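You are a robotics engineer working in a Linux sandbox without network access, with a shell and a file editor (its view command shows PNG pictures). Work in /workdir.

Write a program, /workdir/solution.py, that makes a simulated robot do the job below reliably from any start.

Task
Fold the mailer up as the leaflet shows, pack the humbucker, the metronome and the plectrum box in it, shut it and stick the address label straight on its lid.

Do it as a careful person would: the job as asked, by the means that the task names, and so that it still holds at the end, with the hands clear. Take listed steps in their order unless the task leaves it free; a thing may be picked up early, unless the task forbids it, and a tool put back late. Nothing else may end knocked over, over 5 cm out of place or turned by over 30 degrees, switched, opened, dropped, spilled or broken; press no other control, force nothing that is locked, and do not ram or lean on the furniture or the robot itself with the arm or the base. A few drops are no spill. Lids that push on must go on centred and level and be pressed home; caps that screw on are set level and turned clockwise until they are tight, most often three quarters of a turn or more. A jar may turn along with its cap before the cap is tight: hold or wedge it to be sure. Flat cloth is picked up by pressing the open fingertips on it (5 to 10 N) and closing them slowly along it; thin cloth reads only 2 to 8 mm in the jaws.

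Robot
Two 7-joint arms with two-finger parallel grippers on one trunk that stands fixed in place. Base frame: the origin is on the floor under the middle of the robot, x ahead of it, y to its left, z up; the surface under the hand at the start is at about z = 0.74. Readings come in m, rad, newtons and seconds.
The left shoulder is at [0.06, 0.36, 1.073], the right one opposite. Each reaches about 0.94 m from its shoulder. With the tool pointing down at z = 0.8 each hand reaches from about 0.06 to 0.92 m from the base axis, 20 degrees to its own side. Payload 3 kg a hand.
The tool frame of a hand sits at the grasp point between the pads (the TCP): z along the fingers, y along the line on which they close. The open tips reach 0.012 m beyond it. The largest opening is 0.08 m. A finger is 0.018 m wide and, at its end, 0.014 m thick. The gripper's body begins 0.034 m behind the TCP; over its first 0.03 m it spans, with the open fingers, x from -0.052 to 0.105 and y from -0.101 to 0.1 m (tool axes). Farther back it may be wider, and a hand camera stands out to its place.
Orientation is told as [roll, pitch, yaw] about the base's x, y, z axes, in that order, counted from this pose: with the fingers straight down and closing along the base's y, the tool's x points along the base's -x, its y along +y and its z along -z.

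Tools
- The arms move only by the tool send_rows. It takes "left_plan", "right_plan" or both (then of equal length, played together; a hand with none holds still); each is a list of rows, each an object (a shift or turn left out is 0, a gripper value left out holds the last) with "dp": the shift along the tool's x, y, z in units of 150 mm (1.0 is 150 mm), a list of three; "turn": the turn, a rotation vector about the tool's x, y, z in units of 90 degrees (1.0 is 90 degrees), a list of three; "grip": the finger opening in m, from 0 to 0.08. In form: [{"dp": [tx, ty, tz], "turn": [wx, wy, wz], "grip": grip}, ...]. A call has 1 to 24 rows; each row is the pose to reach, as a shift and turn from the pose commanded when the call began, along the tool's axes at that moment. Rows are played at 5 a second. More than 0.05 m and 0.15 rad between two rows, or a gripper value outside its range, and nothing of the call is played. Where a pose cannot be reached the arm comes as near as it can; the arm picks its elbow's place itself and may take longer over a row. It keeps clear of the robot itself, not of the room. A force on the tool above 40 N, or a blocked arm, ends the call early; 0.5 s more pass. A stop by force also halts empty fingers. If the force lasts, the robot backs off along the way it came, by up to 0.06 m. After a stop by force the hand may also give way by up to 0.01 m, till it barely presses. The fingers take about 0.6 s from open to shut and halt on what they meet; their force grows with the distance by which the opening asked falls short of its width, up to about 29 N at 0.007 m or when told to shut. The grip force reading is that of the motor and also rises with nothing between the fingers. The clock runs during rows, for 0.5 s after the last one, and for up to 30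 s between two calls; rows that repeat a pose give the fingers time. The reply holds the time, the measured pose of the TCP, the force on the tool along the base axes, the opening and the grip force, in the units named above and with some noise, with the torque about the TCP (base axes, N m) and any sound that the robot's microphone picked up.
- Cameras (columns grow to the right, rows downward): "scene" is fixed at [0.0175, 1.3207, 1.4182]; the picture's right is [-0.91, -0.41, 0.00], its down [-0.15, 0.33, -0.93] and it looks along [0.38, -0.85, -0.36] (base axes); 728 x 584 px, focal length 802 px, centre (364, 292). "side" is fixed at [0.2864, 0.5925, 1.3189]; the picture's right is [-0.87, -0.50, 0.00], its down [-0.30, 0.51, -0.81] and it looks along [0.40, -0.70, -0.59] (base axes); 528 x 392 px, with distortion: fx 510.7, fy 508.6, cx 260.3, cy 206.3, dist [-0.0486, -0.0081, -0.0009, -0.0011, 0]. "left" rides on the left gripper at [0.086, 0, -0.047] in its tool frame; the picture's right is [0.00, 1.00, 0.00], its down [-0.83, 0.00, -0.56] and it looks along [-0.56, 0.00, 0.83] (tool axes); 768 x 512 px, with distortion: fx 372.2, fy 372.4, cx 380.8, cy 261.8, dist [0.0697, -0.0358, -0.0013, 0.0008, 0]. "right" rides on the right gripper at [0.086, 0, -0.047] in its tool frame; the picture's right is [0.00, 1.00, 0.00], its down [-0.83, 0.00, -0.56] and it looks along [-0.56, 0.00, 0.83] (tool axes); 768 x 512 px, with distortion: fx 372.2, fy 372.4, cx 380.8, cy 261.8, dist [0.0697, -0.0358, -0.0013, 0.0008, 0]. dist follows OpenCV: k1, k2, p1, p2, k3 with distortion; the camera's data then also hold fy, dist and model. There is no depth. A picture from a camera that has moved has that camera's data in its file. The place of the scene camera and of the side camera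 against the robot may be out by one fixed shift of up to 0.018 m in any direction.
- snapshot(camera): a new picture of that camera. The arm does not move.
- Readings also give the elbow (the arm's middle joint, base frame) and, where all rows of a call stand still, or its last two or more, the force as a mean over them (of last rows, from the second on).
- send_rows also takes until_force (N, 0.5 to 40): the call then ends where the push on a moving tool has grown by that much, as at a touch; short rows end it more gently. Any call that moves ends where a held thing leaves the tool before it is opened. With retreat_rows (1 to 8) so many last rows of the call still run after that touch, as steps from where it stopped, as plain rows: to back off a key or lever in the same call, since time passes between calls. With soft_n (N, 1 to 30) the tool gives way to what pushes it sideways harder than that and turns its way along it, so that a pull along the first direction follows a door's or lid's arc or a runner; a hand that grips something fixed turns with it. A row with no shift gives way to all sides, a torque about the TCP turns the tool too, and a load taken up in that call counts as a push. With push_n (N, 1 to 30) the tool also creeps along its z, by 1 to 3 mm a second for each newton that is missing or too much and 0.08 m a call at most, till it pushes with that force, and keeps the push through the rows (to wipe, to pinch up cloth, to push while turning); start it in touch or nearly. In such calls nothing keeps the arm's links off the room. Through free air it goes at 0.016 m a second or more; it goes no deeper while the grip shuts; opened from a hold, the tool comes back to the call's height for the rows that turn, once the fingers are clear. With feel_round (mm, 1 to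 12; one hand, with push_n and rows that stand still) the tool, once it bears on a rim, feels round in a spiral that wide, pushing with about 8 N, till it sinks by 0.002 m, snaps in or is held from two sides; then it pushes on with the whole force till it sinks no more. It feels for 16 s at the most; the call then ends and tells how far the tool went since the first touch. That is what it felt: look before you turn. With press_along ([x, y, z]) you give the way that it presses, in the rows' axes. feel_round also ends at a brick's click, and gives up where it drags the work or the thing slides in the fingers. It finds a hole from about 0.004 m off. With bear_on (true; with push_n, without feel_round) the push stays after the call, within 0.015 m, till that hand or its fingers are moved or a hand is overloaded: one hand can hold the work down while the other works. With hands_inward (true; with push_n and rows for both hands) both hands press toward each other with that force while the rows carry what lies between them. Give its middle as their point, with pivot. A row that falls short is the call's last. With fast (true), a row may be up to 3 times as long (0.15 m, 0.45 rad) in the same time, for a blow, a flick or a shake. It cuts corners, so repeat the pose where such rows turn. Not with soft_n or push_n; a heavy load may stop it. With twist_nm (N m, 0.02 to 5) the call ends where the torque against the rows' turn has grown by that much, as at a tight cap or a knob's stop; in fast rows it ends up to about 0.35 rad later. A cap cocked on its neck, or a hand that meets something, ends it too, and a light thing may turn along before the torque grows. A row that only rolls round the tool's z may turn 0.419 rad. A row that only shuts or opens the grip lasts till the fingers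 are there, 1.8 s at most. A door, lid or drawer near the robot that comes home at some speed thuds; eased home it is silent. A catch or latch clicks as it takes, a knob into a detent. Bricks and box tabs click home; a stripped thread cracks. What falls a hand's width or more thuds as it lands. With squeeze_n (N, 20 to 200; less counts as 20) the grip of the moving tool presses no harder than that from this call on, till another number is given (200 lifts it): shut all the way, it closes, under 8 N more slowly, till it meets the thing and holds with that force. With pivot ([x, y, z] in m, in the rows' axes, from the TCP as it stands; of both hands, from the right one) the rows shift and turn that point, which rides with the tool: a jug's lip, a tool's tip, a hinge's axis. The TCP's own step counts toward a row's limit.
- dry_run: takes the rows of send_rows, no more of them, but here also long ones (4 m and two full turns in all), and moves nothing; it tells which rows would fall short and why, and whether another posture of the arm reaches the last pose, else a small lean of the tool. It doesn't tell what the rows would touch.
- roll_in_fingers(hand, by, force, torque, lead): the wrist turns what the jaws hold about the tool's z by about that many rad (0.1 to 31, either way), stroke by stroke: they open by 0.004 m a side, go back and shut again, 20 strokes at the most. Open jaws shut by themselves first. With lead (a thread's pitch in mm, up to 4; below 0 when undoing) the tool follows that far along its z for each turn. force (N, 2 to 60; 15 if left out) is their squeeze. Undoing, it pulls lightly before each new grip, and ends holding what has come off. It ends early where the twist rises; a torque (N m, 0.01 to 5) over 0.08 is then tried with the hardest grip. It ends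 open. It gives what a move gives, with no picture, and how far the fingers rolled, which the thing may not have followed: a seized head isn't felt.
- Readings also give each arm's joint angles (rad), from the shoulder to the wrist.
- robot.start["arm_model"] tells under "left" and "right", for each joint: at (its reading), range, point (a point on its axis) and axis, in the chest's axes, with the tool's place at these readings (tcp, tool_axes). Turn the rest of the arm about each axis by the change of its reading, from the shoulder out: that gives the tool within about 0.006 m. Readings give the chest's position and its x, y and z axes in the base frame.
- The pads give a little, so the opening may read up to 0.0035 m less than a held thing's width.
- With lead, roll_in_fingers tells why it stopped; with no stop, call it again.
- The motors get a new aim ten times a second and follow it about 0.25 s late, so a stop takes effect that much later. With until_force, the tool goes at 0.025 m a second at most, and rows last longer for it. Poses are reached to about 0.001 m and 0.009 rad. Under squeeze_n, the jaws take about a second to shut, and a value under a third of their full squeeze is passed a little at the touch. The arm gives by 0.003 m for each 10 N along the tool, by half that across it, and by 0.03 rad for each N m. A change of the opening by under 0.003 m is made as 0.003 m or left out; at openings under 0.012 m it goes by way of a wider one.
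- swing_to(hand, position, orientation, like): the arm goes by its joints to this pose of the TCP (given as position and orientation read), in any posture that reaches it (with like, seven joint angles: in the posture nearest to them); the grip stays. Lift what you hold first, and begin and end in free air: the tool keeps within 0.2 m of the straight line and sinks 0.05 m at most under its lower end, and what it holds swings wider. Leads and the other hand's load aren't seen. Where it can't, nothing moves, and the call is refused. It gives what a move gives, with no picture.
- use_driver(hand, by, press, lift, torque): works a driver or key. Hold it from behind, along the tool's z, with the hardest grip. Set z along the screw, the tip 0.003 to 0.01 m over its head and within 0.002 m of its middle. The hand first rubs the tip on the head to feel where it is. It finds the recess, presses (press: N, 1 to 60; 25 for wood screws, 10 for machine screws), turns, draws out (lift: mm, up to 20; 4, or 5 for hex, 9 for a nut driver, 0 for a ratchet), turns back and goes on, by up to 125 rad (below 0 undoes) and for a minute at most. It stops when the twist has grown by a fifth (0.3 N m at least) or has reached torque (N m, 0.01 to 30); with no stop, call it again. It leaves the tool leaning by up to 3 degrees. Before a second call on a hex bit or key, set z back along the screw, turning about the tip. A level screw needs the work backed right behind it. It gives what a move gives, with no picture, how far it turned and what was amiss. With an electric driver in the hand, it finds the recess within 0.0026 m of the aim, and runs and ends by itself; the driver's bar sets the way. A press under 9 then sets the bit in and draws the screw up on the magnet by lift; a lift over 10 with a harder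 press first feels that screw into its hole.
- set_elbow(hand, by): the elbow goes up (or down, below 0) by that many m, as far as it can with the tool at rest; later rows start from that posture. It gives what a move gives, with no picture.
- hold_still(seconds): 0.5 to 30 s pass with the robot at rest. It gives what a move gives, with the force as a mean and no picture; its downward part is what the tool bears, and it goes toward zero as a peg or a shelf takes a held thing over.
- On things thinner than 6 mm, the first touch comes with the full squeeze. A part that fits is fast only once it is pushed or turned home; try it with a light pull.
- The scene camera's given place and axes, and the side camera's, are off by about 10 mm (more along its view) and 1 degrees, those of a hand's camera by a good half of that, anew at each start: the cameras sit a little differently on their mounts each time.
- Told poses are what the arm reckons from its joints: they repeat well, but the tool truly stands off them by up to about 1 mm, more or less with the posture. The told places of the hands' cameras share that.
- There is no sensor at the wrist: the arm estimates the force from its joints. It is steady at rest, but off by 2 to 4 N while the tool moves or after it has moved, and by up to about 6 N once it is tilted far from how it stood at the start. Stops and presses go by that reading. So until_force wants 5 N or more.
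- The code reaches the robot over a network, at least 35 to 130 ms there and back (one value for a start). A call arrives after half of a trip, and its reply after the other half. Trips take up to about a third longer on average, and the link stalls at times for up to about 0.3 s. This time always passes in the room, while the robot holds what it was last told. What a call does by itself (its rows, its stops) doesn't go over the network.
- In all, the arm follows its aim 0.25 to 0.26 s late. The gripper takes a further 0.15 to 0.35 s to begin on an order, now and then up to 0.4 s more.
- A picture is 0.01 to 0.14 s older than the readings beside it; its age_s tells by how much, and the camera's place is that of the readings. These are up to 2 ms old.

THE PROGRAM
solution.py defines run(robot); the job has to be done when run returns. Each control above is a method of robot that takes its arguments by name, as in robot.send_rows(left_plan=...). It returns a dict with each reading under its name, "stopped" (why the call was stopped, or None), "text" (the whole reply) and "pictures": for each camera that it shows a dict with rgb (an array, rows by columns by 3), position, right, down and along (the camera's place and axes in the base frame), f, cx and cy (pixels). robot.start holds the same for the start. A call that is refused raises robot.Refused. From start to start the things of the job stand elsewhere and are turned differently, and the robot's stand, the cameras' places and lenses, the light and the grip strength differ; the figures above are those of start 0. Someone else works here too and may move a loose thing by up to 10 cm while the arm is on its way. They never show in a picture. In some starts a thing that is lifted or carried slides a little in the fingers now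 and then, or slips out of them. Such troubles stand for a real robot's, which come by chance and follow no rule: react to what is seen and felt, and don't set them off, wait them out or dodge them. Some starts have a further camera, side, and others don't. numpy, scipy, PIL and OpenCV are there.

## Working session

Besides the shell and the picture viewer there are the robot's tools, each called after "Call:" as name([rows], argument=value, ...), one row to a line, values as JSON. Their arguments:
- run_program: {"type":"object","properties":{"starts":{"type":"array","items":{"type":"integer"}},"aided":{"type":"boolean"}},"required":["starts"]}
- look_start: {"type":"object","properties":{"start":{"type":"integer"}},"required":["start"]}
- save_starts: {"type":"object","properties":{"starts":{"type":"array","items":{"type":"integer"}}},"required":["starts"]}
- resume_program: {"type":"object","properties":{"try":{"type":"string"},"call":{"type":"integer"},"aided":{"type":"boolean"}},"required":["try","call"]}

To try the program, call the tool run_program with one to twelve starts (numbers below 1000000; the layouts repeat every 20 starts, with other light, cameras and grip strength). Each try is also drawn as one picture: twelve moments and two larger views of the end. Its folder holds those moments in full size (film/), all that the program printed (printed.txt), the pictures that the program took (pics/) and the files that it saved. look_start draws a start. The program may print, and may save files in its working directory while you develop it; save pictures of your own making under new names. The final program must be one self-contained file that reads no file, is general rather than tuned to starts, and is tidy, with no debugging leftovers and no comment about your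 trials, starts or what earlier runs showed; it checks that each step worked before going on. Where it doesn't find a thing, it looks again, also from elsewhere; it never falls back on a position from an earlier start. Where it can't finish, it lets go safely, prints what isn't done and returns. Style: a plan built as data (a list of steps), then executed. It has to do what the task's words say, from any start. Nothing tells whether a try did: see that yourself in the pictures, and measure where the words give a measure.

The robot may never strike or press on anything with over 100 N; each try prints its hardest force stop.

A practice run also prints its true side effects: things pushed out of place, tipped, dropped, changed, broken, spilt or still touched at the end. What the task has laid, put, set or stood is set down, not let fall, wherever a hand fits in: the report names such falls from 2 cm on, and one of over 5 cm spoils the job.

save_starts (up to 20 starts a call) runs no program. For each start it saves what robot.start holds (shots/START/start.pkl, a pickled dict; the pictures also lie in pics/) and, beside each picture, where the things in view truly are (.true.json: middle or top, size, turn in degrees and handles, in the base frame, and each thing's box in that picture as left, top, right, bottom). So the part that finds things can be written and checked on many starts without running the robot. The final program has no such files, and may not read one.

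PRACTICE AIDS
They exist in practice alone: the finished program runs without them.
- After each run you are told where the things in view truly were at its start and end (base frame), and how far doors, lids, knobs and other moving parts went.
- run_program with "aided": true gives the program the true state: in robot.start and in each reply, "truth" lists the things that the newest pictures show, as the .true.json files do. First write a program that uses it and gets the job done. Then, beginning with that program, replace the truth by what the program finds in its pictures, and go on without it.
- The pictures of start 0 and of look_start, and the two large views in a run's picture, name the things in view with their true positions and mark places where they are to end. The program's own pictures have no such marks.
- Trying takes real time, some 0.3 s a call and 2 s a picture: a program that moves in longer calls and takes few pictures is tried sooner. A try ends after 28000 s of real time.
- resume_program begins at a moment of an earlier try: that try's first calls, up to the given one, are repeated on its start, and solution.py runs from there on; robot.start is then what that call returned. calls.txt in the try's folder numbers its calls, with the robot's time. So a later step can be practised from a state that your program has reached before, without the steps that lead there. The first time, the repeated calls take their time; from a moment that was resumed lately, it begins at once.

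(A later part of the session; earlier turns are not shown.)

```bash
cd /workdir && wc -l src/*.py && cat build.sh && cat src/a_geometry.py src/b_arms.py
```

```text
  108 src/a_geometry.py
  168 src/b_arms.py
   97 src/c_model.py
  274 src/d_eyes.py
  102 src/e_job.py
  290 src/f_bench.py
  254 src/g_fold.py
  149 src/h_pack.py
  111 src/i_label.py
   53 src/j_plan.py
   72 src/x_dev.py
   10 src/x_survey.py
 1688 total
#!/bin/bash
# build.sh [dev files...] : concatenates the sources (and dev files) into solution.py
cd /workdir; cat src/[a-j]_*.py "$@" > solution.py; python3 -c "import ast;ast.parse(open('solution.py').read())"
"""Fold a roll-end mailer, pack three things in it, shut it and label it.

Lengths are in mm and angles in degrees, except where they go to or come from the robot.
The mailer's frame has its origin under the middle of its floor: u runs along the front wall
(to the right, seen from the front), v towards the lid and z up.
"""
import itertools
import math
import re
from collections import namedtuple
from contextlib import suppress

import cv2
import numpy as np
from scipy.optimize import least_squares
from scipy.spatial.transform import Rotation

HANDS = ("left", "right")
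TABLE_Z = 740.0
TIP = 12.0                      # how far the fingertips reach beyond the TCP
DOWN = np.diag([-1.0, 1.0, -1.0])

Pose = namedtuple("Pose", "p R grip", defaults=(None,))


class Trouble(Exception):
    """A step did not go as it should."""


# ---------------------------------------------------------------- geometry

def vec(*values):
    return np.array(values, float)


def unit(angle):
    return vec(math.cos(math.radians(angle)), math.sin(math.radians(angle)))


def bearing(d):
    return math.degrees(math.atan2(d[1], d[0]))


def wrap(angle, period=360):
    return (angle + period / 2) % period - period / 2


def turn(axis, angle=1.0):
    """Rotation by angle about axis, whose length scales the angle."""
    return cv2.Rodrigues(np.asarray(axis, float) * math.radians(angle))[0]


def spin(angle):
    return turn((0, 0, 1), angle)


def rotvec(R):
    return Rotation.from_matrix(R).as_rotvec()


def blend(table, x):
    """Interpolate the columns of a table at the value x of its first one."""
    table = np.array(table, float)
    return [np.interp(x, table[:, 0], column) for column in table[:, 1:].T]


def swivel(pose, centre, axis, angle):
    Q = turn(axis, angle)
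    return Pose(centre + Q @ (pose.p - centre), Q @ pose.R, pose.grip)


def raised(pose, height):
    return pose._replace(p=pose.p + vec(0, 0, height))


class Frame:
    """A place on the table. With side -1 it is mirrored: u then counts to the left."""

    def __init__(self, x, y, yaw, side=1):
        self.x, self.y, self.yaw, self.side = x, y, yaw, side
        self.origin, self.axes = vec(x, y, TABLE_Z), spin(yaw)
        self.hand, self.other = HANDS[::-side]

    def seen_from(self, side):
        return Frame(self.x, self.y, self.yaw, side)

    def point(self, u, v, z):
        return self.origin + self.axes @ vec(self.side * u, v, z)

    def local(self, p):
        return (np.asarray(p) - self.origin) @ self.axes * (self.side, 1, 1)

    def at(self, point, camera, lean=0, to=0, x=0, y=0, back=0, grip=None):
        """The pose that puts a point of the fingertips' plane (x, y in the tool) on point.

        The camera's side of the hand faces the bearing camera, the hand leans by lean towards
        the bearing to, and it is drawn back along its fingers by back.
        """
        if self.side < 0:
            camera, to = 180 - camera, 180 - to
        R = self.axes @ turn((*unit(to + 90), 0), lean) @ spin(camera + 180) @ DOWN
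        return Pose(self.point(*point) - R @ vec(x, self.side * y, TIP + back), R, grip)


def robot_frame(side):
    """The robot's own place, as a frame: u counts out to that side and v ahead."""
    return Frame(0, 0, -90, side)


# ---------------------------------------------------------------- arms

# Arm postures: joint angles of an arm that points straight ahead with its hand unturned.
POSTURES = {
    "upright": (0.3, 0.4, -0.3, 2.3, 0.0, 0.8, 0.0),
    "lean back": (-0.6, 0.4, 0.6, 2.6, -1.9, 0.55, 1.9),
    "lean out": (0.9, 0.5, -0.7, 2.4, 1.7, 0.4, -1.7),
}
SHOULDER = vec(60, -360, 1073)


def split(R, hand):
    """An orientation as a lean vector and a heading within the wrist's range, in rad."""
    up = -R[:, 2]
    axis = vec(-up[1], up[0], 0)
    size = np.linalg.norm(axis)
    lean = axis * math.atan2(size, up[2]) / max(size, 1e-9)
    level = cv2.Rodrigues(-lean)[0] @ R @ DOWN
    side = 1 if hand == "right" else -1
    heading = (side * math.atan2(level[1, 0], level[0, 0]) + 2.2) % (2 * math.pi) - 2.2
    return np.append(lean, side * heading)


def join(parts):
    return cv2.Rodrigues(parts[:3])[0] @ spin(math.degrees(parts[3])) @ DOWN


def skeleton(model, angles):
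    """The tool's pose and the places of the joints, in the chest's frame (m), at these joint angles."""
    R, shift, joints = np.eye(3), np.zeros(3), []
    for at, point, axis, angle in zip(model["at"], model["point"], model["axis"], angles):
        joints.append(R @ point + shift)
        Q = turn(R @ axis, math.degrees(angle - at))
        R, shift = Q @ R, Q @ (shift - joints[-1]) + joints[-1]
    return Pose(R @ model["tcp"] + shift, R @ np.transpose(model["tool_axes"])), np.array(joints)


class Arms:
    """Moves the hands through poses given in the base frame."""

    def __init__(self, robot):
        self.robot, self.reading, self.clicks = robot, robot.start, 0
        self.aim = {hand: self.pose(hand) for hand in HANDS}

    def call(self, control, **arguments):
        try:
            reply = getattr(self.robot, control)(**arguments)
        except self.robot.Refused as refusal:
            raise Trouble(f"{control} was refused: {refusal}") from None
        if "left_position" in reply:
            self.reading = reply
        self.clicks += "click" in reply["text"]
        return reply

    def pose(self, hand):
        R = Rotation.from_euler("xyz", self.reading[hand + "_orientation"]).as_matrix()
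        return Pose(vec(*self.reading[hand + "_position"]) * 1000, R @ DOWN)

    def force(self, hand):
        return vec(*self.reading[hand + "_ft_force"])

    def opening(self, hand):
        return self.reading[hand + "_gripper_width"] * 1000

    def sync(self, hand):
        self.aim[hand] = self.pose(hand)

    def wait(self, seconds):
        self.call("hold_still", seconds=seconds)

    def rows(self, paths, step):
        """Cut the paths into rows of equal number that the arms can play."""
        rows = {hand: [] for hand in paths}
        last = {hand: self.aim[hand] for hand in paths}
        for i in range(max(map(len, paths.values()))):
            goal = {hand: path[min(i, len(path) - 1)] for hand, path in paths.items()}
            start = {hand: split(last[hand].R, hand) for hand in paths}
            change = {hand: split(goal[hand].R, hand) - start[hand] for hand in paths}
            count = math.ceil(max(
                max(np.linalg.norm(goal[hand].p - last[hand].p) / step,
                    np.linalg.norm(change[hand]) / 0.12,
                    np.linalg.norm(rotvec(last[hand].R.T @ goal[hand].R)) / 0.12)
                for hand in paths) - 1e-6)
            for t in np.linspace(0, 1, max(count, 1) + 1)[1:]:
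                for hand in paths:
                    p = last[hand].p + (goal[hand].p - last[hand].p) * t
                    rows[hand].append(Pose(p, join(start[hand] + change[hand] * t), goal[hand].grip))
            last = goal
        return rows

    def plan(self, hand, poses):
        p, R, _ = self.aim[hand]
        plan = []
        for pose in poses:
            row = {"dp": (R.T @ (pose.p - p) / 150).tolist(),
                   "turn": (rotvec(R.T @ pose.R) / (math.pi / 2)).tolist()}
            if pose.grip is not None:
                row["grip"] = float(np.clip(pose.grip, 0, 80)) / 1000
            plan.append(row)
        return plan

    def both(self, paths, step=30, **options):
        """Play a path for each hand named. Tells whether a touch that was asked for ended it."""
        rows = self.rows(paths, step)
        while any(rows.values()):
            plans = {hand + "_plan": self.plan(hand, poses[:24]) for hand, poses in rows.items()}
            reply = self.call("send_rows", **plans, **options)
            stopped = reply["stopped"] or ""
            if "left the tool" in stopped:
                done = int(re.search(r"row (\d+)", reply["text"]).group(1)) - 1
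                count = len(next(iter(rows.values())))
                rows = {hand: rows.get(hand, [self.aim[hand]] * count)[done:] for hand in HANDS}
                for hand in HANDS:
                    self.sync(hand)
                rows = self.rows(rows, step)
                continue
            for hand, poses in rows.items():
                self.aim[hand] = poses[:24][-1]._replace(grip=None)
                del poses[:24]
            if stopped or "out of reach" in reply["text"]:
                for hand in paths:
                    self.sync(hand)
                if "as much as was asked" in stopped:
                    return True
                raise Trouble(stopped or "a pose is out of reach")
        return False

    def go(self, hand, *poses, **options):
        return self.both({hand: poses}, **options)

    def grip(self, hand, opening):
        self.go(hand, self.aim[hand]._replace(grip=opening))

    def joints_for(self, hand, pose, posture):
        """Joint angles like the posture's that reach the pose, off their limits and with the elbow kept in."""
        model, side = self.robot.start["arm_model"][hand], 1 if hand == "right" else -1
        low, high = np.transpose(model["range"])
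        azimuth = math.radians(bearing(pose.p[:2] * (1, side) - SHOULDER[:2]))
        like = POSTURES[posture] + vec(azimuth, 0, 0, 0, 0, 0, azimuth - side * split(pose.R, hand)[3])

        def misfit(angles):
            tool, joints = skeleton(model, angles)
            return np.hstack([300 * (tool.p - (pose.p - (0, 0, SHOULDER[2])) / 1000), 100 * rotvec(tool.R @ pose.R.T),
                              2 * np.maximum(0.35 - np.minimum(angles - low, high - angles), 0),
                              30 * np.maximum(-0.39 - side * joints[2:4, 1], 0), 0.3 * (angles - like)])

        return least_squares(misfit, np.clip(like, low + 0.1, high - 0.1), bounds=(low, high), max_nfev=40).x

    def swing(self, hand, pose, posture="upright"):
        """Go to a pose in free air by the joints, to end in the posture named."""
        like = self.joints_for(hand, pose, posture)
        self.call("swing_to", hand=hand, position=(pose.p / 1000).tolist(), like=like.tolist(),
                  orientation=Rotation.from_matrix(pose.R @ DOWN).as_euler("xyz").tolist())
        self.wait(0.5)
        self.sync(hand)
        self.go(hand, pose)

    def travel(self, hand, pose):
        """Go to a pose high over the bench. Rows let the elbow wander, so wide turns are swung."""
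        if np.linalg.norm(rotvec(self.aim[hand].R.T @ pose.R)) < 0.5:
            self.go(hand, pose, step=45)
            off = self.reading[hand + "_joint angles"] - self.joints_for(hand, pose, "upright")
            if self.reading[hand + "_elbow"][1] > -0.4 and np.abs(off).max() < 0.8:
                return
        self.swing(hand, pose)
```

```bash
cd /workdir && cat src/i_label.py src/j_plan.py src/x_dev.py sim/lab.py
```

```text
# ---------------------------------------------------------------- the label

GRIPPED = (-31, -30)            # the place on the label's free edge where the fingers take it
STICK_AT = (17, 0)              # where the leaflet shows the label on the lid


def under_label(frame, edge, pitch, grip=0, back=0):
    """The lower pad under the label's free edge, at edge (v, z), with the pads pitched down by that angle."""
    pose = frame.at((GRIPPED[0], *edge), 0, 90 - pitch, -90, y=grip / 2, back=back - 12, grip=grip)
    return swivel(pose, frame.point(GRIPPED[0], *edge), pose.R[:, 1], 25)


def sight_label(job):
    for reach, height in ((10, 230), (130, 330)):
        x, y, yaw = job.label
        above = robot_frame(1).at((min(-y, 380), max(x + 40, 430), height), -90, grip=80)
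        place = find_feeder(job.views_from({"right": above}), job.label, (reach, reach, 30))
        if place is not None:
            job.label = place
            return Frame(*place)
    raise Trouble("the label is not in sight")


def peel_label(job):
    """Bend the label's free edge up with one pad, pinch it, and roll the label off the feeder."""
    arms, feeder, pitch = job.arms, sight_label(job), 72

    def bent(angle, grip, gap=0, back=0):
        return under_label(feeder, (-10 - gap, FEEDER_TOP - 0.5) + 20 * unit(180 - angle), pitch, grip, back)

    arms.swing("right", bent(-20, 80, 5, 120), "lean out")
    arms.go("right", bent(-20, 80, 5, 30), bent(-20, 80, 5))
    arms.go("right", *[bent(angle, 80) for angle in np.linspace(0, pitch, 10)], step=4)
    arms.go("right", *[bent(pitch, grip) for grip in (*range(75, 10, -5), 0, 0, 0, 0)])
    held = bent(pitch, 0)
    rolled = [swivel(held, feeder.point(-13, 0, FEEDER_TOP), feeder.axes[:, 1], angle) for angle in range(2, 24, 2)]
    arms.go("right", *rolled, raised(rolled[-1], 10), raised(held, 30), step=2.5)
    arms.go("right", raised(held, 110))


def label_in_hand(job, spot):
    """Where the label lies that the right hand holds with its far edge on the lid."""
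    views = job.views_from({"left": job.box(-1).at((120, 60, 190), 0, grip=80)})
    solid = block(*LABEL, -0.1, 0.1) @ turn((1, 0, 0), -28).T + (0, 1.5, TOP + 14)
    place, share = fit(views, lambda place: [placed(solid, *place)], (spot.x, spot.y, spot.yaw), (10, 10, 15),
                       "white", "not white", (20, 12, 6, 4, 3))
    if share < 0.35:
        raise Trouble("the label is not in the fingers")
    return place


def lay_label(job):
    """The right hand holds the label on the lid, the left presses its far part on, the right lets go."""
    arms, box = job.arms, job.box()
    target = spot = Frame(*box.point(*STICK_AT, 0)[:2], box.yaw)

    def holding(height, grip=0, back=0):
        return under_label(spot, (-24.8 - back, TOP + height), 35, grip)

    def pressing(u, v, height):
        return target.at((u, v, TOP + 5 + height), 120, 35, 120, grip=0)

    arms.travel("left", job.box(-1).at((300, 60, 250), 0, grip=80))
    arms.swing("right", under_label(spot, (-30, TOP + 130), 50))
    arms.go("right", holding(90), holding(50))
    arms.go("right", holding(28), step=5)
    x, y, yaw = label_in_hand(job, spot) - (spot.x, spot.y, spot.yaw)
    if abs(yaw) > 3 or math.hypot(x, y) > 6:
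        arms.go("right", holding(50))
        spot = Frame(*(target.origin - spin(-yaw) @ (x, y, 0))[:2], target.yaw - yaw)
        arms.go("right", holding(50))
    arms.go("right", holding(21), step=3)
    arms.swing("left", pressing(-90, 90, 100))
    arms.go("left", pressing(-20, 22, 30), pressing(-20, 22, 8))
    arms.go("left", pressing(-20, 22, -3), step=2)
    arms.go("right", *[holding(21.5, 8)] * 3)
    arms.go("right", holding(21.5, 8, 30), step=3)
    arms.go("right", holding(21.5, 8, 50))
    arms.go("left", pressing(-20, 22, 30), pressing(-150, 90, 110))
    arms.swing("left", job.box(-1).at((300, 60, 250), 0, grip=80))
    arms.go("right", holding(110, 8, 50))
    arms.swing("right", station(box))


def find_label_on_lid(job):
    views = job.views_from({"right": in_box(job.box(), 17, 20, 210, 80)})
    return find_label(views, job.place, (60, 30, 45), TOP)


def press_label(job):
    """Dab the whole label down with the shut fingertips, and see that it lies straight."""
    arms, place = job.arms, find_label_on_lid(job)
    if place is None:
        raise Trouble("the label is not on the lid")
    label = Frame(*place)
    arms.go("right", in_box(label, 0, 20, TOP + 60, 0))
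    for v in (20, 0, -20):
        for u in (0, -26, 26):
            arms.go("right", in_box(label, u, v, TOP + 12), in_box(label, u, v, TOP + 2))
            arms.go("right", in_box(label, u, v, TOP - 5), step=2, until_force=9)
            arms.go("right", in_box(label, u, v, TOP + 12))
    place = find_label_on_lid(job)
    job.labelled = place is not None and abs(wrap(place[2] - job.place[2], 180)) < 5
    arms.go("right", station(job.box()))


def stick_label(job):
    peel_label(job)
    lay_label(job)


# ---------------------------------------------------------------- the plan

# What the step is for, how it is done, the creases that it changes, and how to tell that it worked.
Step = namedtuple("Step", "aim action arguments creases done")


def stands(crease, angle):
    return lambda job: job.angles.get(crease, 0) >= angle


PLAN = [
    Step("find the things", survey, (), None, lambda job: bool(job.sites)),
    Step("make room", make_room, (), None, room_is_made),
    Step("lay out the blank", lay_out_blank, (), None, blank_is_laid_out),
    Step("raise the back wall", raise_back_wall, (), ["back wall"], stands("back wall", 22)),
    Step("fold the front wall", fold_front_wall, (), ["floor", "front wall"], stands("front wall", 68)),
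    Step("fold the back wall", fold_back_wall, (), ["back wall"], stands("back wall", 70)),
    Step("fold and lock the left end", fold_end, (-1,), side_wall("left"), lambda job: -1 in job.latched),
    Step("fold and lock the right end", fold_end, (1,), side_wall("right"), lambda job: 1 in job.latched),
    Step("pack the metronome", pack, ("metronome", -41), ["lid"], lambda job: "metronome" in job.packed),
    Step("pack the plectrum box", pack, ("plectrum box", 41), ["lid"], lambda job: "plectrum box" in job.packed),
    Step("pack the humbucker", pack, ("humbucker", 0), ["lid"], lambda job: "humbucker" in job.packed),
    Step("fold the lid's left wing", fold_wing, (-1,), ["lid", "left lid wing"], stands("left lid wing", 70)),
    Step("fold the lid's right wing", fold_wing, (1,), ["lid", "right lid wing"], stands("right lid wing", 70)),
    Step("shut the lid", shut_lid, (), ["lid", "tuck flap"], stands("lid", 84)),
    Step("lay the label on the lid", stick_label, (), None, lambda job: find_label_on_lid(job) is not None),
    Step("press the label on straight", press_label, (), None, lambda job: job.labelled),
]


def carry_out(job, step):
    """Try a step up to three times. Tells whether it worked."""
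    for _ in range(3):
        try:
            step.action(job, *step.arguments)
        except Trouble as trouble:
            print(f"Trouble while trying to {step.aim}: {trouble}")
            job.back_off()
        if step.creases is not None:
            job.look(*step.creases)
        if step.done(job):
            return True
    return False


def run(robot):
    job, steps = Job(robot), list(PLAN)
    try:
        while steps and carry_out(job, steps[0]):
            del steps[0]
    except Trouble as trouble:
        print("Giving up:", trouble)
    print("Not done: " + ", ".join(step.aim for step in steps) if steps else "The mailer is packed, shut and labelled.")

# ================= development hooks
import pickle, time, os, traceback
np.set_printoptions(precision=1, suppress=True, linewidth=200)
CANDIDATES = [("063_start1", 10), ("063_start5", 5)]   # (folder, step)
RESUME = None
LAST = 99
TRUTH = {}; CALLS = [0]; LOG = []
_call = Arms.call
def call(self, control, **a):
    CALLS[0] += 1
    reply = _call(self, control, **a)
    for t in reply.get("truth") or []: TRUTH[t["name"]] = t
    note = reply["stopped"] or ""
    if "click" in reply["text"] or "thud" in reply["text"]: note += " " + re.search(r"heard.*", reply["text"]).group(0)
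    if "out of reach" in reply["text"]: note += " " + " / ".join(l for l in reply["text"].split("\n") if "reach" in l)[:400]
    who = "/".join(f.name for f in traceback.extract_stack()[:-1] if f.name not in ("_run_module_as_main", "_run_code", "both", "go", "run", "carry_out", "<module>", "<lambda>"))[-60:]
    if note and "as much as" not in note: print(f"   [{CALLS[0]}] {who}: {note}")
    r = self.reading
    with open("trace.txt", "a") as f:
        f.write(f"{CALLS[0]} {control} {who} t={r['time']} " + " ".join(f"{h[0].upper()} p{vec(*r[h+'_position'])*1000} F{vec(*r[h+'_ft_force'])} w{r[h+'_gripper_width']*1000:.1f} q{np.round(r[h+'_joint angles'],2).tolist()}" for h in HANDS) + f" {note}\n")
    return reply
Arms.call = call
def tp(name):
    t = TRUTH.get(name); return None if t is None else vec(t["centre"][0]*1000, t["centre"][1]*1000, t.get("yaw", 0))
short = lambda k: "".join(w[0] for w in k.split())
def report(job):
    if job.place is None: return
    m = tp("mailer"); s = f"   mailer {job.place}" + (f" err {job.place - m}" if m is not None else "")
    s += " " + " ".join(f"{short(k)}{v:.0f}/{TRUTH.get('mailer ' + k, {}).get('now', float('nan')):.0f}" for k, v in job.angles.items())
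    print(s + " | " + " ".join(f"{short(k[7:])}/{t['now']:.0f}" for k, t in TRUTH.items() if k[:7] == "mailer " and k[7:] not in job.angles and t.get("now", 0) > 3))
def report_items(job):
    print("   " + " ".join(f"{k[:4]} {p} true {tp(k)}" for k, p in [*job.items.items(), ("address label", job.label)]))
_fit_mailer = fit_mailer
def fit_mailer(*a):
    out = _fit_mailer(*a); print(f"   share {out[2]:.2f}") if out[2] < .86 else 0; return out
_carry_out = carry_out
def carry_out(job, step):
    i = next(i for i, s in enumerate(PLAN) if s is step)
    if RESUME and i < RESUME[1] or i > LAST: return i <= LAST
    if RESUME and i == RESUME[1]:
        state, CALLS[0] = pickle.load(open(f"/workdir/runs/{RESUME[0]}/state{i}.pkl", "rb"))
        for k, v in state.items():
            if k == "cameras": v = {h: Camera.__new__(Camera) for h in v}; [v[h].__dict__.update(state[k][h]) for h in v]
            if k in ("room", "bulky") and v is not None: v = Room(v)
            setattr(job, k, v)
        CALLS[0] += 1
        if RESUME == ("063_start1", 10): job.packed.discard("humbucker"); job.items["humbucker"] = vec(589.8, 349.7, 15.7)
    state = {k: v for k, v in job.__dict__.items() if k != "arms"}
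    state.update(cameras={h: c.__dict__ for h, c in job.cameras.items()}, room=job.room and job.room.blocked, bulky=job.bulky and job.bulky.blocked)
    pickle.dump((state, CALLS[0]), open(f"state{i}.pkl", "wb"))
    print(f"== {i} {step.aim} (call {CALLS[0]}, t {job.arms.reading['time']:.0f})")
    try:
        return _carry_out(job, step)
    finally:
        report(job)
        if step.action in (survey, make_room, pack, stick_label, press_label): report_items(job)
        if step.action is survey: print("   edge", job.edge, job.sites, [c.error for c in job.cameras.values()])
_run = run
def run(robot):
    global RESUME
    if robot.start["time"] > 1:
        def off(c):
            n = pickle.load(open(f"/workdir/runs/{c[0]}/state{c[1]}.pkl", "rb"))[1]
            line = next(l for l in open(f"/workdir/runs/{c[0]}/trace.txt") if l.startswith(f"{n} "))
            return abs(float(re.search(r"t=([\d.]+)", line).group(1)) - robot.start["time"])
        RESUME = min(CANDIDATES, key=off); print("resuming", RESUME, off(RESUME))
        model = pickle.load(open("/workdir/shots/1/start.pkl", "rb"))["arm_model"]
        fresh = robot.hold_still(seconds=0.5); robot.start.update(fresh, arm_model=model)
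    try: _run(robot)
    except Exception: print(traceback.format_exc())
    print(" " * 3000)
"""label steps alone in the replica: lab.py layouts..."""
import sys; exec(open('/workdir/sim/whole.py').read().split("if __name__")[0])
def closed(n,site=(510,60,-90)):
    LAY[n]=dict(LAY[n],mailer=(max(site[0],EDGE[n]+70),*site[1:]),**{k:(800,300+60*i,0) for i,k in enumerate(ITEMS)})
    R=lsim.Robot; rest={k:90 for k in PANELS}
    class Closed(R):
        def __init__(s,*a,**k): R.__init__(s,*a,rest=rest,**k)
    lsim.Robot=Closed; world(n); lsim.Robot=R
    job=Job(r); job.place=vec(*LAY[n]['mailer']); job.label=vec(*LAY[n]['address label']); job.angles=dict(rest); job.edge=EDGE[n]
    for side in(-1,1): job.arms.swing(job.box(side).hand,station(job.box(side)))
    return job
if __name__=='__main__':
  for n in map(int,sys.argv[1:]):
    job=closed(n); ODD.clear()
    if len(sys.argv)==2:
        c=Arms.call
        def call(s,control,**a):
            out=c(s,control,**a); print(control,[f.name for f in traceback.extract_stack() if f.filename=='<string>'][-4:-1],np.round(r.J['left'],2).tolist(),np.round(r.J['right'],2).tolist(),round(kin.skel(r.J['left'],r.J['right']),3),ODD); ODD.clear(); return out
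        Arms.call=call
    print('layout',n); play(job,14,14)
```

```bash
cd /workdir && cat src/c_model.py src/d_eyes.py src/e_job.py
```

```text
# ---------------------------------------------------------------- the things of the job

CARD = 2.8                      # thickness of the card
HINGE = CARD / 2                # height of the creases in the flat blank
TOP = 55.6                      # height of the folded box
# For each item: its length and width, the colour that tells it, how far that colour spreads round its
# middle, and the block that shows against the table (the humbucker's sides mirror the table).
Item = namedtuple("Item", "length width colour mark shown")
ITEMS = {
    "humbucker": Item(84, 38, "silver", (36, 8), (68.5, 37, 17, 18)),
    "metronome": Item(64, 40, "green", (8, 8), (62.5, 39, 0, 16)),
    "plectrum box": Item(50, 38, "red", (42, 30), (50, 38, 0, 17)),
}
LABEL = (80, 60)
FEEDER_TOP = 76.0


def oblong(u0, u1, v0, v1):
    return [(u0, v0), (u1, v0), (u1, v1), (u0, v1)]


def prism(outline, z0, z1):
    return np.array([(u, v, z) for z in (z0, z1) for u, v in outline], float)


def mailer_panels():
    """For each panel of the blank: its parent, a point on its crease, the crease's axis, its corners."""
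    tuck = [(82, 204.1)] + [tuple((60, 228.3) + 22 * unit(a)) for a in range(0, 91, 15)]
    ear = [(95, 55), (138, 55), (142.2, 59), (142.2, 86.9), (117.5, 101.3), (95, 102.6)]
    wing = [(87, 106), (97, 110), (107, 116.5), (117.5, 128), (124.5, 139), (130, 150), (130, 182.2), (87, 197.5)]
    panels = {
        "floor": (None, (0, 51.5), (-1, 0), oblong(-98.3, 98.3, -51.5, 51.5)),
        "front wall": ("floor", (0, -51.5), (-1, 0), oblong(-95, 95, -104.5, -51.5)),
        "back wall": ("floor", (0, 51.5), (1, 0), oblong(-95, 95, 51.5, 104.4)),
        "lid": ("back wall", (0, 104.4), (1, 0), oblong(-87, 87, 104.4, 204.1)),
        "tuck flap": ("lid", (0, 204.1), (1, 0), tuck + [(-u, v) for u, v in tuck]),
    }
    for side, hand in zip((-1, 1), HANDS):
        for name, parent, crease, outline in (
                ("front ear", "front wall", 95, [(u, -v) for u, v in ear]),
                ("back ear", "back wall", 95, ear),
                ("lid wing", "lid", 87, wing),
                ("outer wall", "floor", 98.3, oblong(98.3, 151.1, -52.8, 52.8)),
                ("wall top", hand + " outer wall", 151.1, oblong(151.1, 158, -48.7, 48.7)),
                ("inner wall", hand + " wall top", 158, [(158, -48.7), (209, -45.4), (209, 45.4), (158, 48.7)])):
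            panels[f"{hand} {name}"] = (parent, (side * crease, 0), (0, -side), [(side * u, v) for u, v in outline])
    return {name: (parent, vec(*point, HINGE), vec(*axis, 0), prism(outline, 0, CARD))
            for name, (parent, point, axis, outline) in panels.items()}


PANELS = mailer_panels()
SPRINGY = ("floor", "front wall", "back wall", "lid", "tuck flap", "left lid wing", "right lid wing")


def folded(angles):
    """The mailer's panels as solids in its own frame, with its creases at these angles."""
    moves, solids = {None: (np.eye(3), np.zeros(3))}, []
    for name, (parent, point, axis, corners) in PANELS.items():
        R, shift = moves[parent]
        Q = turn(axis, angles.get(name, 0))
        R, shift = moves[name] = R @ Q, shift + R @ (point - Q @ point)
        solids.append(corners @ R.T + shift)
    return solids


def block(length, width, z0, z1):
    return prism(oblong(-length / 2, length / 2, -width / 2, width / 2), z0, z1)


def morph(mask, operation, size):
    return cv2.morphologyEx(np.uint8(mask), operation, np.ones((size, size), np.uint8)) > 0


def fringe(solids, margin, z=0, count=40):
    """Points at height z round the solids' footprint, that far outside it (inside, below 0)."""
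    canvas = np.zeros((800, 800), np.uint8)
    for solid in solids:
        cv2.fillConvexPoly(canvas, cv2.convexHull(np.int32(solid[:, :2] + 400.5)), 1)
    canvas = np.uint8(morph(canvas, cv2.MORPH_CLOSE, 7))
    disc = cv2.getStructuringElement(cv2.MORPH_ELLIPSE, (2 * abs(margin) + 1,) * 2)
    canvas = (cv2.dilate if margin > 0 else cv2.erode)(canvas, disc)
    line = max(cv2.findContours(canvas, cv2.RETR_EXTERNAL, cv2.CHAIN_APPROX_NONE)[0], key=len)[:, 0] - 400
    return np.insert(line[np.linspace(0, len(line), count, endpoint=False).astype(int)] * 1.0, 2, z, 1)


def placed(points, x, y, yaw):
    return points @ spin(yaw).T + (x, y, TABLE_Z)


def mailer_at(place, angles):
    return [placed(solid, *place) for solid in folded(angles)]


FEEDER = prism(oblong(-62, 62, -8, 112), 0, FEEDER_TOP)           # in the frame of the label that it holds out
HAND = fringe([block(64, 202, 0, 0), prism(oblong(-52, 105, -20, 20), 0, 0)], 1, count=60)   # seen from above


# ---------------------------------------------------------------- seeing

MOUNT_SLACK = (8, 8, 12, 1, 1, 1)     # how far a camera's place and turn may be off


def warmth(rgb):
    """The picture's red against blue, red against green, and brightness."""
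    red, green, blue = cv2.split(cv2.GaussianBlur(rgb.astype(np.float32), (0, 0), 0.8) + 8)
    return np.log(red / blue), np.log(red / green), (red + green + blue) / 3


class Camera:
    """What is known of a hand's camera: the table's colour in it, and how its mount is off."""

    def __init__(self, picture):
        hue, flush, level = warmth(picture["rgb"])
        table = (level > 45) & (hue < np.quantile(hue[level > 45], 0.25))
        self.hue, self.flush = np.median(hue[table]), np.median(flush[table])
        self.error = np.zeros(len(MOUNT_SLACK))


class View:
    """A picture, with its pixels sorted by colour."""

    def __init__(self, camera, picture, opening):
        self.camera, self.picture = camera, picture
        self.place = vec(*picture["position"]) * 1000
        self.axes = np.array([picture[axis] for axis in ("right", "down", "along")], float).T
        self.rgb = cv2.GaussianBlur(picture["rgb"].astype(np.float32), (0, 0), 0.8)
        hue, flush, level = warmth(picture["rgb"])
        hue, flush = hue - camera.hue, flush - camera.flush
        level = level / np.median(level[(hue < 0.2) & (level > 45)].tolist() or 100)
        table, red = (hue < 0.2) & (level > 0.36) & (level < 1.55), flush > 0.75
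        card = (hue > 0.7) & ~red
        grey = ~(table | card | red)
        green = np.uint8(grey & (level > 0.7) & (flush - 0.55 * hue < -0.05))
        green = cv2.dilate(cv2.erode(green, np.ones((3, 3), np.uint8)), np.ones((17, 17), np.uint8)) > 0
        white = grey & (level > 1.3)
        mailer = card | morph(card, cv2.MORPH_DILATE, 13) & morph(table, cv2.MORPH_DILATE, 13) & ~table & (level < 0.7)
        colours = {"table": table, "card": card, "mailer": mailer, "not mailer": ~mailer, "ground": table | card, "thing": grey | red,
                   "red": red, "green": green, "not green": ~green, "silver": grey & (level > 0.8) & ~green,
                   "dark": grey & (level < 0.9), "white": white, "not white": ~white}
        clear = self.without_fingers(opening)
        self.colours = {name: (mask & clear).astype(np.float32) for name, mask in colours.items()}
        self.colours["seen"] = clear.astype(np.float32)

    def without_fingers(self, opening):
        mask = np.ones(self.rgb.shape[:2], np.uint8)
        lens = vec(86, 0, -47)
        axes = np.array([(0, 1, 0), (-0.83, 0, -0.56), (-0.56, 0, 0.83)])
        for side in (-1, 1):
            finger = [(x, side * (opening / 2 + y), z) for x in (-11, 12)
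                      for y, z in ((-2, 13), (15, 13), (-2, -8), (8, -25), (27, -25))]
            pixels = self.project(self.place + (finger - lens) @ axes.T @ self.axes.T)
            cv2.fillConvexPoly(mask, cv2.convexHull(pixels.astype(np.int32)), 0)
        return mask > 0

    def project(self, points):
        error, picture = self.camera.error, self.picture
        q = (points - self.place - self.axes @ error[:3]) @ (self.axes @ turn(error[3:]))
        depth = np.maximum(q[..., 2], 1)
        x, y = q[..., 0] / depth, q[..., 1] / depth
        k1, k2, p1, p2, k3 = picture.get("dist", (0,) * 5)
        r2 = np.minimum(x * x + y * y, 1.8)
        gain = 1 + r2 * (k1 + r2 * (k2 + r2 * k3))
        x, y = (x * gain + 2 * p1 * x * y + p2 * (r2 + 2 * x * x) * (r2 < 1.8),
                y * gain + 2 * p2 * x * y + p1 * (r2 + 2 * y * y) * (r2 < 1.8))
        pixels = np.stack([picture["f"] * x + picture["cx"], picture.get("fy", picture["f"]) * y + picture["cy"]], -1)
        return np.clip(pixels, -9000, 9000)

    def read(self, colour, points):
        """How much of that colour each of the points shows."""
        return sample(self.colours[colour], self.project(points))

    def cover(self, solids):
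        """How much more card than background the solids cover."""
        mask = np.zeros(self.rgb.shape[:2], np.uint8)
        for solid in solids:
            cv2.fillConvexPoly(mask, cv2.convexHull(np.int32(self.project(solid))), 1)
        card, table, seen = (cv2.mean(self.colours[name], mask)[0] for name in ("card", "table", "seen"))
        return cv2.countNonZero(mask) * (1.5 * card - 0.5 * table - 0.5 * seen)

    def outline(self, solids):
        """Points on the solids' silhouette, each as two corners, a share between them and a normal."""
        corners = self.project(np.vstack(solids)).astype(np.float32)
        ahead = (np.vstack(solids) - self.place) @ self.axes[:, 2] > 40
        covered, rows, first = np.zeros(self.rgb.shape[:2], np.uint8), [], 0
        for solid in solids:
            own = np.arange(first, first + len(solid))
            first += len(solid)
            if not ahead[own].all():
                continue
            hull = own[cv2.convexHull(corners[own], returnPoints=False)[:, 0]]
            cv2.fillConvexPoly(covered, np.int32(corners[hull] * 16), 1, shift=4)
            for a, b in zip(hull, np.roll(hull, -1)):
                dx, dy = corners[b] - corners[a]
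                length = math.hypot(dx, dy)
                count = min(int(length / 5), 60)
                rows += [(a, b, (i + 0.5) / count, dy / length, -dx / length) for i in range(count)]
        rows = np.array(rows).reshape(-1, 5)
        pixels = self.project(along(np.vstack(solids), rows))
        free = sample(covered, pixels[:, None] + rows[:, None, 3:] * [[2], [4]]).max(1, initial=0) == 0
        return rows[free & (sample(self.colours["seen"], pixels) > 0.5)]

    def edges(self, solids, inside, outside, reach):
        """The silhouette's points that have an edge between the two colours near, and those edges."""
        rows = self.outline(solids)
        start = self.project(along(np.vstack(solids), rows))
        offsets = np.arange(-reach - 3, reach + 4)
        line = start[:, None] + rows[:, None, 3:] * offsets[:, None]
        gate = sample(self.colours[inside], line)[:, :-6] * sample(self.colours[outside], line)[:, 6:] > 0.5
        shade = sample(self.rgb, line)
        slope = np.abs(shade[:, 2:] - shade[:, :-2]).sum(-1)
        best = (gate * slope[:, 2:-2] * (1 - 0.5 * np.abs(offsets[3:-3]) / reach)).argmax(1)
        near = best[:, None] + np.arange(1, 4)
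        weights = np.take_along_axis(slope, near, 1) ** 2 + 1e-6
        shift = (offsets[1:-1][near] * weights).sum(1) / weights.sum(1)
        found = gate.any(1)
        return rows[found], (start + rows[:, 3:] * shift[:, None])[found]


def sample(image, pixels):
    if not pixels.size:
        return np.zeros(pixels.shape[:-1] + image.shape[2:])
    grid = pixels.reshape(len(pixels), -1, 2).astype(np.float32)
    return cv2.remap(image, grid, None, cv2.INTER_LINEAR).reshape(pixels.shape[:-1] + image.shape[2:])


def along(corners, rows):
    a, b = corners[rows[:, 0].astype(int)], corners[rows[:, 1].astype(int)]
    return a + (b - a) * rows[:, 2:3]


def scores(views, probes, places):
    """For each place (x, y, yaw) of a thing, how well the probes show their colours.

    A probe is a colour and the points, in the thing's own frame, that should have it.
    """
    score = np.ones(len(places))
    for yaw in np.unique(places[:, 2]):
        chosen = places[:, 2] == yaw
        for colour, points in probes:
            points = placed(points, 0, 0, yaw) + places[chosen, None] * (1, 1, 0)
            pixels = [view.project(points) for view in views]
            hits, seen = (sum(sample(view.colours[name], p) for view, p in zip(views, pixels))
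                          for name in (colour, "seen"))
            score[chosen] *= ((hits + 0.003) / (seen + 0.01)).mean(1)
    return score


def grid(centre, reach, step):
    axes = [c + s * np.arange(-int(r / s), int(r / s) + 1) for c, r, s in zip(centre, reach, step)]
    return np.stack(np.meshgrid(*axes), -1).reshape(-1, 3).astype(float)


def locate(views, probes, centre, reach, step):
    """The best place within reach of centre, and its score: search coarsely, then round the best few."""
    places, step = grid(centre, reach, step), vec(*step)
    for count in (20, 3):
        best = places[np.argsort(-scores(views, probes, places))[:count]]
        step = step / 2.5
        places = np.vstack([grid(place, step * 1.5, step) for place in best])
    score = scores(views, probes, places)
    return places[score.argmax()], score.max()


def fit(views, shape, guess, slack, inside, outside="table", reaches=(9, 6, 4, 3, 3)):
    """Adjust the values that shape turns into solids until their silhouette lies on the pictures' edges.

    Gives the values and the share of the silhouette that lies on an edge.
    """
    values = guess = vec(*guess)
    for reach in reaches:
        solids = shape(values)
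        matches = [view.edges(solids, inside, outside, reach) for view in views]

        def gaps(values):
            corners = np.vstack(shape(values))
            return np.concatenate([((view.project(along(corners, rows)) - edges) * rows[:, 3:]).sum(1)
                                   for view, (rows, edges) in zip(views, matches)])

        def misfit(values):
            gap = gaps(values)
            return np.append(0.3 * gap / (1 + (3 * gap / reach) ** 2) ** 0.375, (values - guess) / slack)

        values = least_squares(misfit, values, x_scale=slack, max_nfev=12).x
    solids = shape(values)
    return values, np.sum(np.abs(gaps(values)) < 2) / max(sum(len(view.outline(solids)) for view in views), 1)


def find_mailer(views, centre, reach, angles):
    solids = folded(angles)
    faces = np.vstack([solid.mean(0) + 0.7 * (solid[::3] - solid.mean(0)) for solid in solids])
    probes = [("card", fringe(solids, -10) if not angles else faces), ("not mailer", fringe(solids, 10))]
    return locate(views, probes, centre, reach, (18, 18, 9))[0]


def find_angles(views, place, angles, names):
    """The crease angles, with those named chosen anew from their whole range."""
    angles, tried = dict(angles), np.arange(0, 101, 4.0)
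    for name in names:
        cover = [sum(view.cover(mailer_at(place, {**angles, name: a})) for view in views) for a in tried]
        angles[name] = tried[np.argmax(cover - 4 * np.abs(tried - angles.get(name, 0)))]
    return angles


def fit_mailer(views, place, angles, changed):
    """The mailer's place and crease angles near those given, and how well they fit."""
    names = [name for name in angles if name in SPRINGY or name in changed]
    values, share = fit(views, lambda values: mailer_at(values[:3], {**angles, **dict(zip(names, values[3:]))}),
                        (*place, *map(angles.get, names)), (8, 8, 3) + (4,) * len(names), "mailer", "not mailer",
                        (16, 10, 6, 4, 3))
    return values[:3], {**angles, **dict(zip(names, values[3:]))}, share


def calibrate(views, cameras, place):
    """Find how the cameras are off from their pictures of the flat blank. Gives its place and the fit."""
    def shape(values):
        for camera, error in zip(cameras, values[3:].reshape(2, -1)):
            camera.error = error
        return mailer_at(values[:3], {})

    values, share = fit(views, shape, (*place, *np.zeros(12)), (20, 20, 10) + MOUNT_SLACK * 2, "card", "table",
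                        (24, 16, 10, 6, 4, 3))
    return values[:3], share


def lies_at(views, name, place):
    """Whether something of the item's size lies close to that place."""
    return locate(views, [("thing", fringe([block(*ITEMS[name].shown)], -8, 19, 16))], place, (10, 10, 0), (5, 5, 5))[1] > 0.5


def find_item(views, name, centre, reach):
    """The item's place if it shows within reach of centre, else None."""
    item = ITEMS[name]
    solid = block(*item.shown)
    probes = [("thing", fringe([solid], -4, 16, 16)), ("ground", fringe([solid], 14, 10, 16)),
              (item.colour, block(*item.mark, 17, 17)[:4])]
    if item.colour != "green":
        probes.append(("not green", fringe([solid], -12, 17, 12)))
    place, score = locate(views, probes, (*centre, 0), (*reach, 89), (10, 10, 20))
    place, share = max((fit(views, lambda place: [placed(solid, *place)], place + (0, 0, yaw), (15, 15, 25),
                            "thing", "ground") for yaw in (0, 90)), key=lambda result: result[1])
    return place if score > 0.5 and share > 0.55 else None


def find_label(views, centre, reach, z, behind=()):
    """The place of the label lying at height z if it shows within reach of centre, else None."""
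    solid = block(*LABEL, z - 0.2, z)
    probes = [("white", fringe([solid], -4, z, 16)), ("not white", fringe([solid], 10, z, 16)), *behind]
    place, score = locate(views, probes, centre, reach, (10, 10, 15))
    if score < 0.45:
        return None
    return fit(views, lambda place: [placed(solid, *place)], place, (15, 15, 25), "white", "not white")[0]


def find_edge(views):
    """How far ahead the table begins. Only cameras above the table see its edge without its side."""
    x, y = np.meshgrid(np.arange(150, 560, 0.5), np.arange(-420, 420, 10.0))
    points = np.stack([x, y, np.full_like(x, TABLE_Z)], -1)
    starts = []
    for view in views:
        table, other = view.read("table", points) > 0.5, view.read("seen", points) - view.read("ground", points) > 0.5
        for on, off in zip(table, other):
            i = np.argmax(np.convolve(on, np.ones(30))[29:] == 30)
            if i > 20 and off[i - 20:i - 4].all() and x[0, i] < view.place[0] - 20:
                starts.append(x[0, i])
    if len(starts) < 10:
        raise Trouble("the table's edge is not in sight")
    starts = vec(*starts)
    near = np.abs(starts[:, None] - starts) < 4
    return np.median(starts[near[near.sum(1).argmax()]])


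# ---------------------------------------------------------------- the state of the job

class Room:
    """A map of how far each spot of the bench is from anything in the way."""

    CELL = 4
    SPOTS = np.insert(np.mgrid[100:1000:CELL, -700:700:CELL], 2, TABLE_Z, 0).transpose(1, 2, 0).astype(float)

    def __init__(self, blocked):
        self.blocked = blocked
        outside, inside = (cv2.distanceTransform(np.uint8(mask), cv2.DIST_L2, 5) for mask in (~blocked, blocked))
        self.distance = (outside - inside) * self.CELL

    @classmethod
    def cells(cls, points):
        return (points - cls.SPOTS[0, 0])[..., 1::-1] / cls.CELL

    @classmethod
    def under(cls, solids):
        mask = np.zeros(cls.SPOTS.shape[:2], np.uint8)
        for solid in solids:
            cv2.fillConvexPoly(mask, cv2.convexHull(np.int32(cls.cells(solid) + 0.5)), 1)
        return mask > 0

    def with_(self, solids):
        return Room(self.blocked | self.under(solids))

    def crowding(self, points, places, margin):
        """For each place of a shape, how deep its points come into the margin round what is in the way."""
        x, y, yaw = vec(*places).T[..., None]
        spots = (points[:, 0] + 1j * points[:, 1]) * np.exp(1j * np.radians(yaw)) + x + 1j * y
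        spots = np.dstack([spots.real, spots.imag, 0 * spots.real])
        return np.maximum(margin - sample(self.distance, self.cells(spots)), 0).max(1)


class Job:
    """The robot and what it knows of the bench."""

    def __init__(self, robot):
        self.arms = Arms(robot)
        self.cameras = {}
        self.place, self.angles = None, {}      # of the mailer
        self.items, self.label = {}, None       # where they were last seen
        self.edge, self.sites = None, {}
        self.room = self.bulky = None           # all that is in the way, and the bulky part of it
        self.latched, self.packed, self.labelled = set(), set(), False

    def box(self, side=1):
        return Frame(*self.place, side)

    def view(self, hand):
        picture = self.arms.call("snapshot", camera=hand)["pictures"][hand]
        if hand not in self.cameras:
            self.cameras[hand] = Camera(picture)
        return View(self.cameras[hand], picture, self.arms.opening(hand))

    def views_from(self, poses):
        for hand, pose in poses.items():
            self.arms.travel(hand, pose)
        self.arms.wait(0.5)
        return [self.view(hand) for hand in poses]

    def look(self, *changed):
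        """Find the mailer from both ends: as expected, with other angles at the creases changed, or moved."""
        views = []
        for ahead, height, enough in ((0, 230, 0.8), (-70, 300, 0.77), (60, 340, 0.68)):
            ends = [Frame(*self.place[:2], -90, side) for side in (-1, 1)]
            views += self.views_from({end.hand: station(end, ahead, height) for end in ends})
            fits = [fit_mailer(views, self.place, self.angles, changed)]
            if fits[0][2] < 0.86:
                for place in (fits[0][0], find_mailer(views, self.place, (126, 126, 45), self.angles)):
                    fits.append(fit_mailer(views, place, find_angles(views, place, self.angles, changed), changed))
            place, angles, share = max(fits, key=lambda fit: fit[2])
            if share > enough:
                self.place, self.angles = place, angles
                return
        raise Trouble("the mailer does not look as it should")

    def back_off(self):
        """Let go gently and take both hands up and away, as far as each will go."""
        arms, homes = self.arms, {robot_frame(side).hand: robot_frame(side).at((240, 480, 290), -90) for side in (-1, 1)}
        for hand in HANDS:
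            with suppress(Trouble):
                arms.sync(hand)
                pose = arms.aim[hand]
                back = pose._replace(p=pose.p - 60 * pose.R[:, 2])
                arms.go(hand, raised(pose, 3)._replace(grip=arms.opening(hand) + 14))
                arms.go(hand, raised(back, 10), raised(back, max(980 - back.p[2], 10)), step=15)
        with suppress(Trouble):
            arms.both({hand: [arms.aim[hand]._replace(p=vec(arms.aim[hand].p[0], *homes[hand].p[1:]))] for hand in HANDS})
        for hand in HANDS:
            with suppress(Trouble):
                arms.swing(hand, homes[hand]._replace(grip=80))


def station(end, ahead=0, height=230):
    """Where a hand waits and looks, beside its end of the mailer."""
    pose = end.at((200, ahead, height), 0, grip=80)
    pose.p[0] = max(pose.p[0], 450)
    return pose
```

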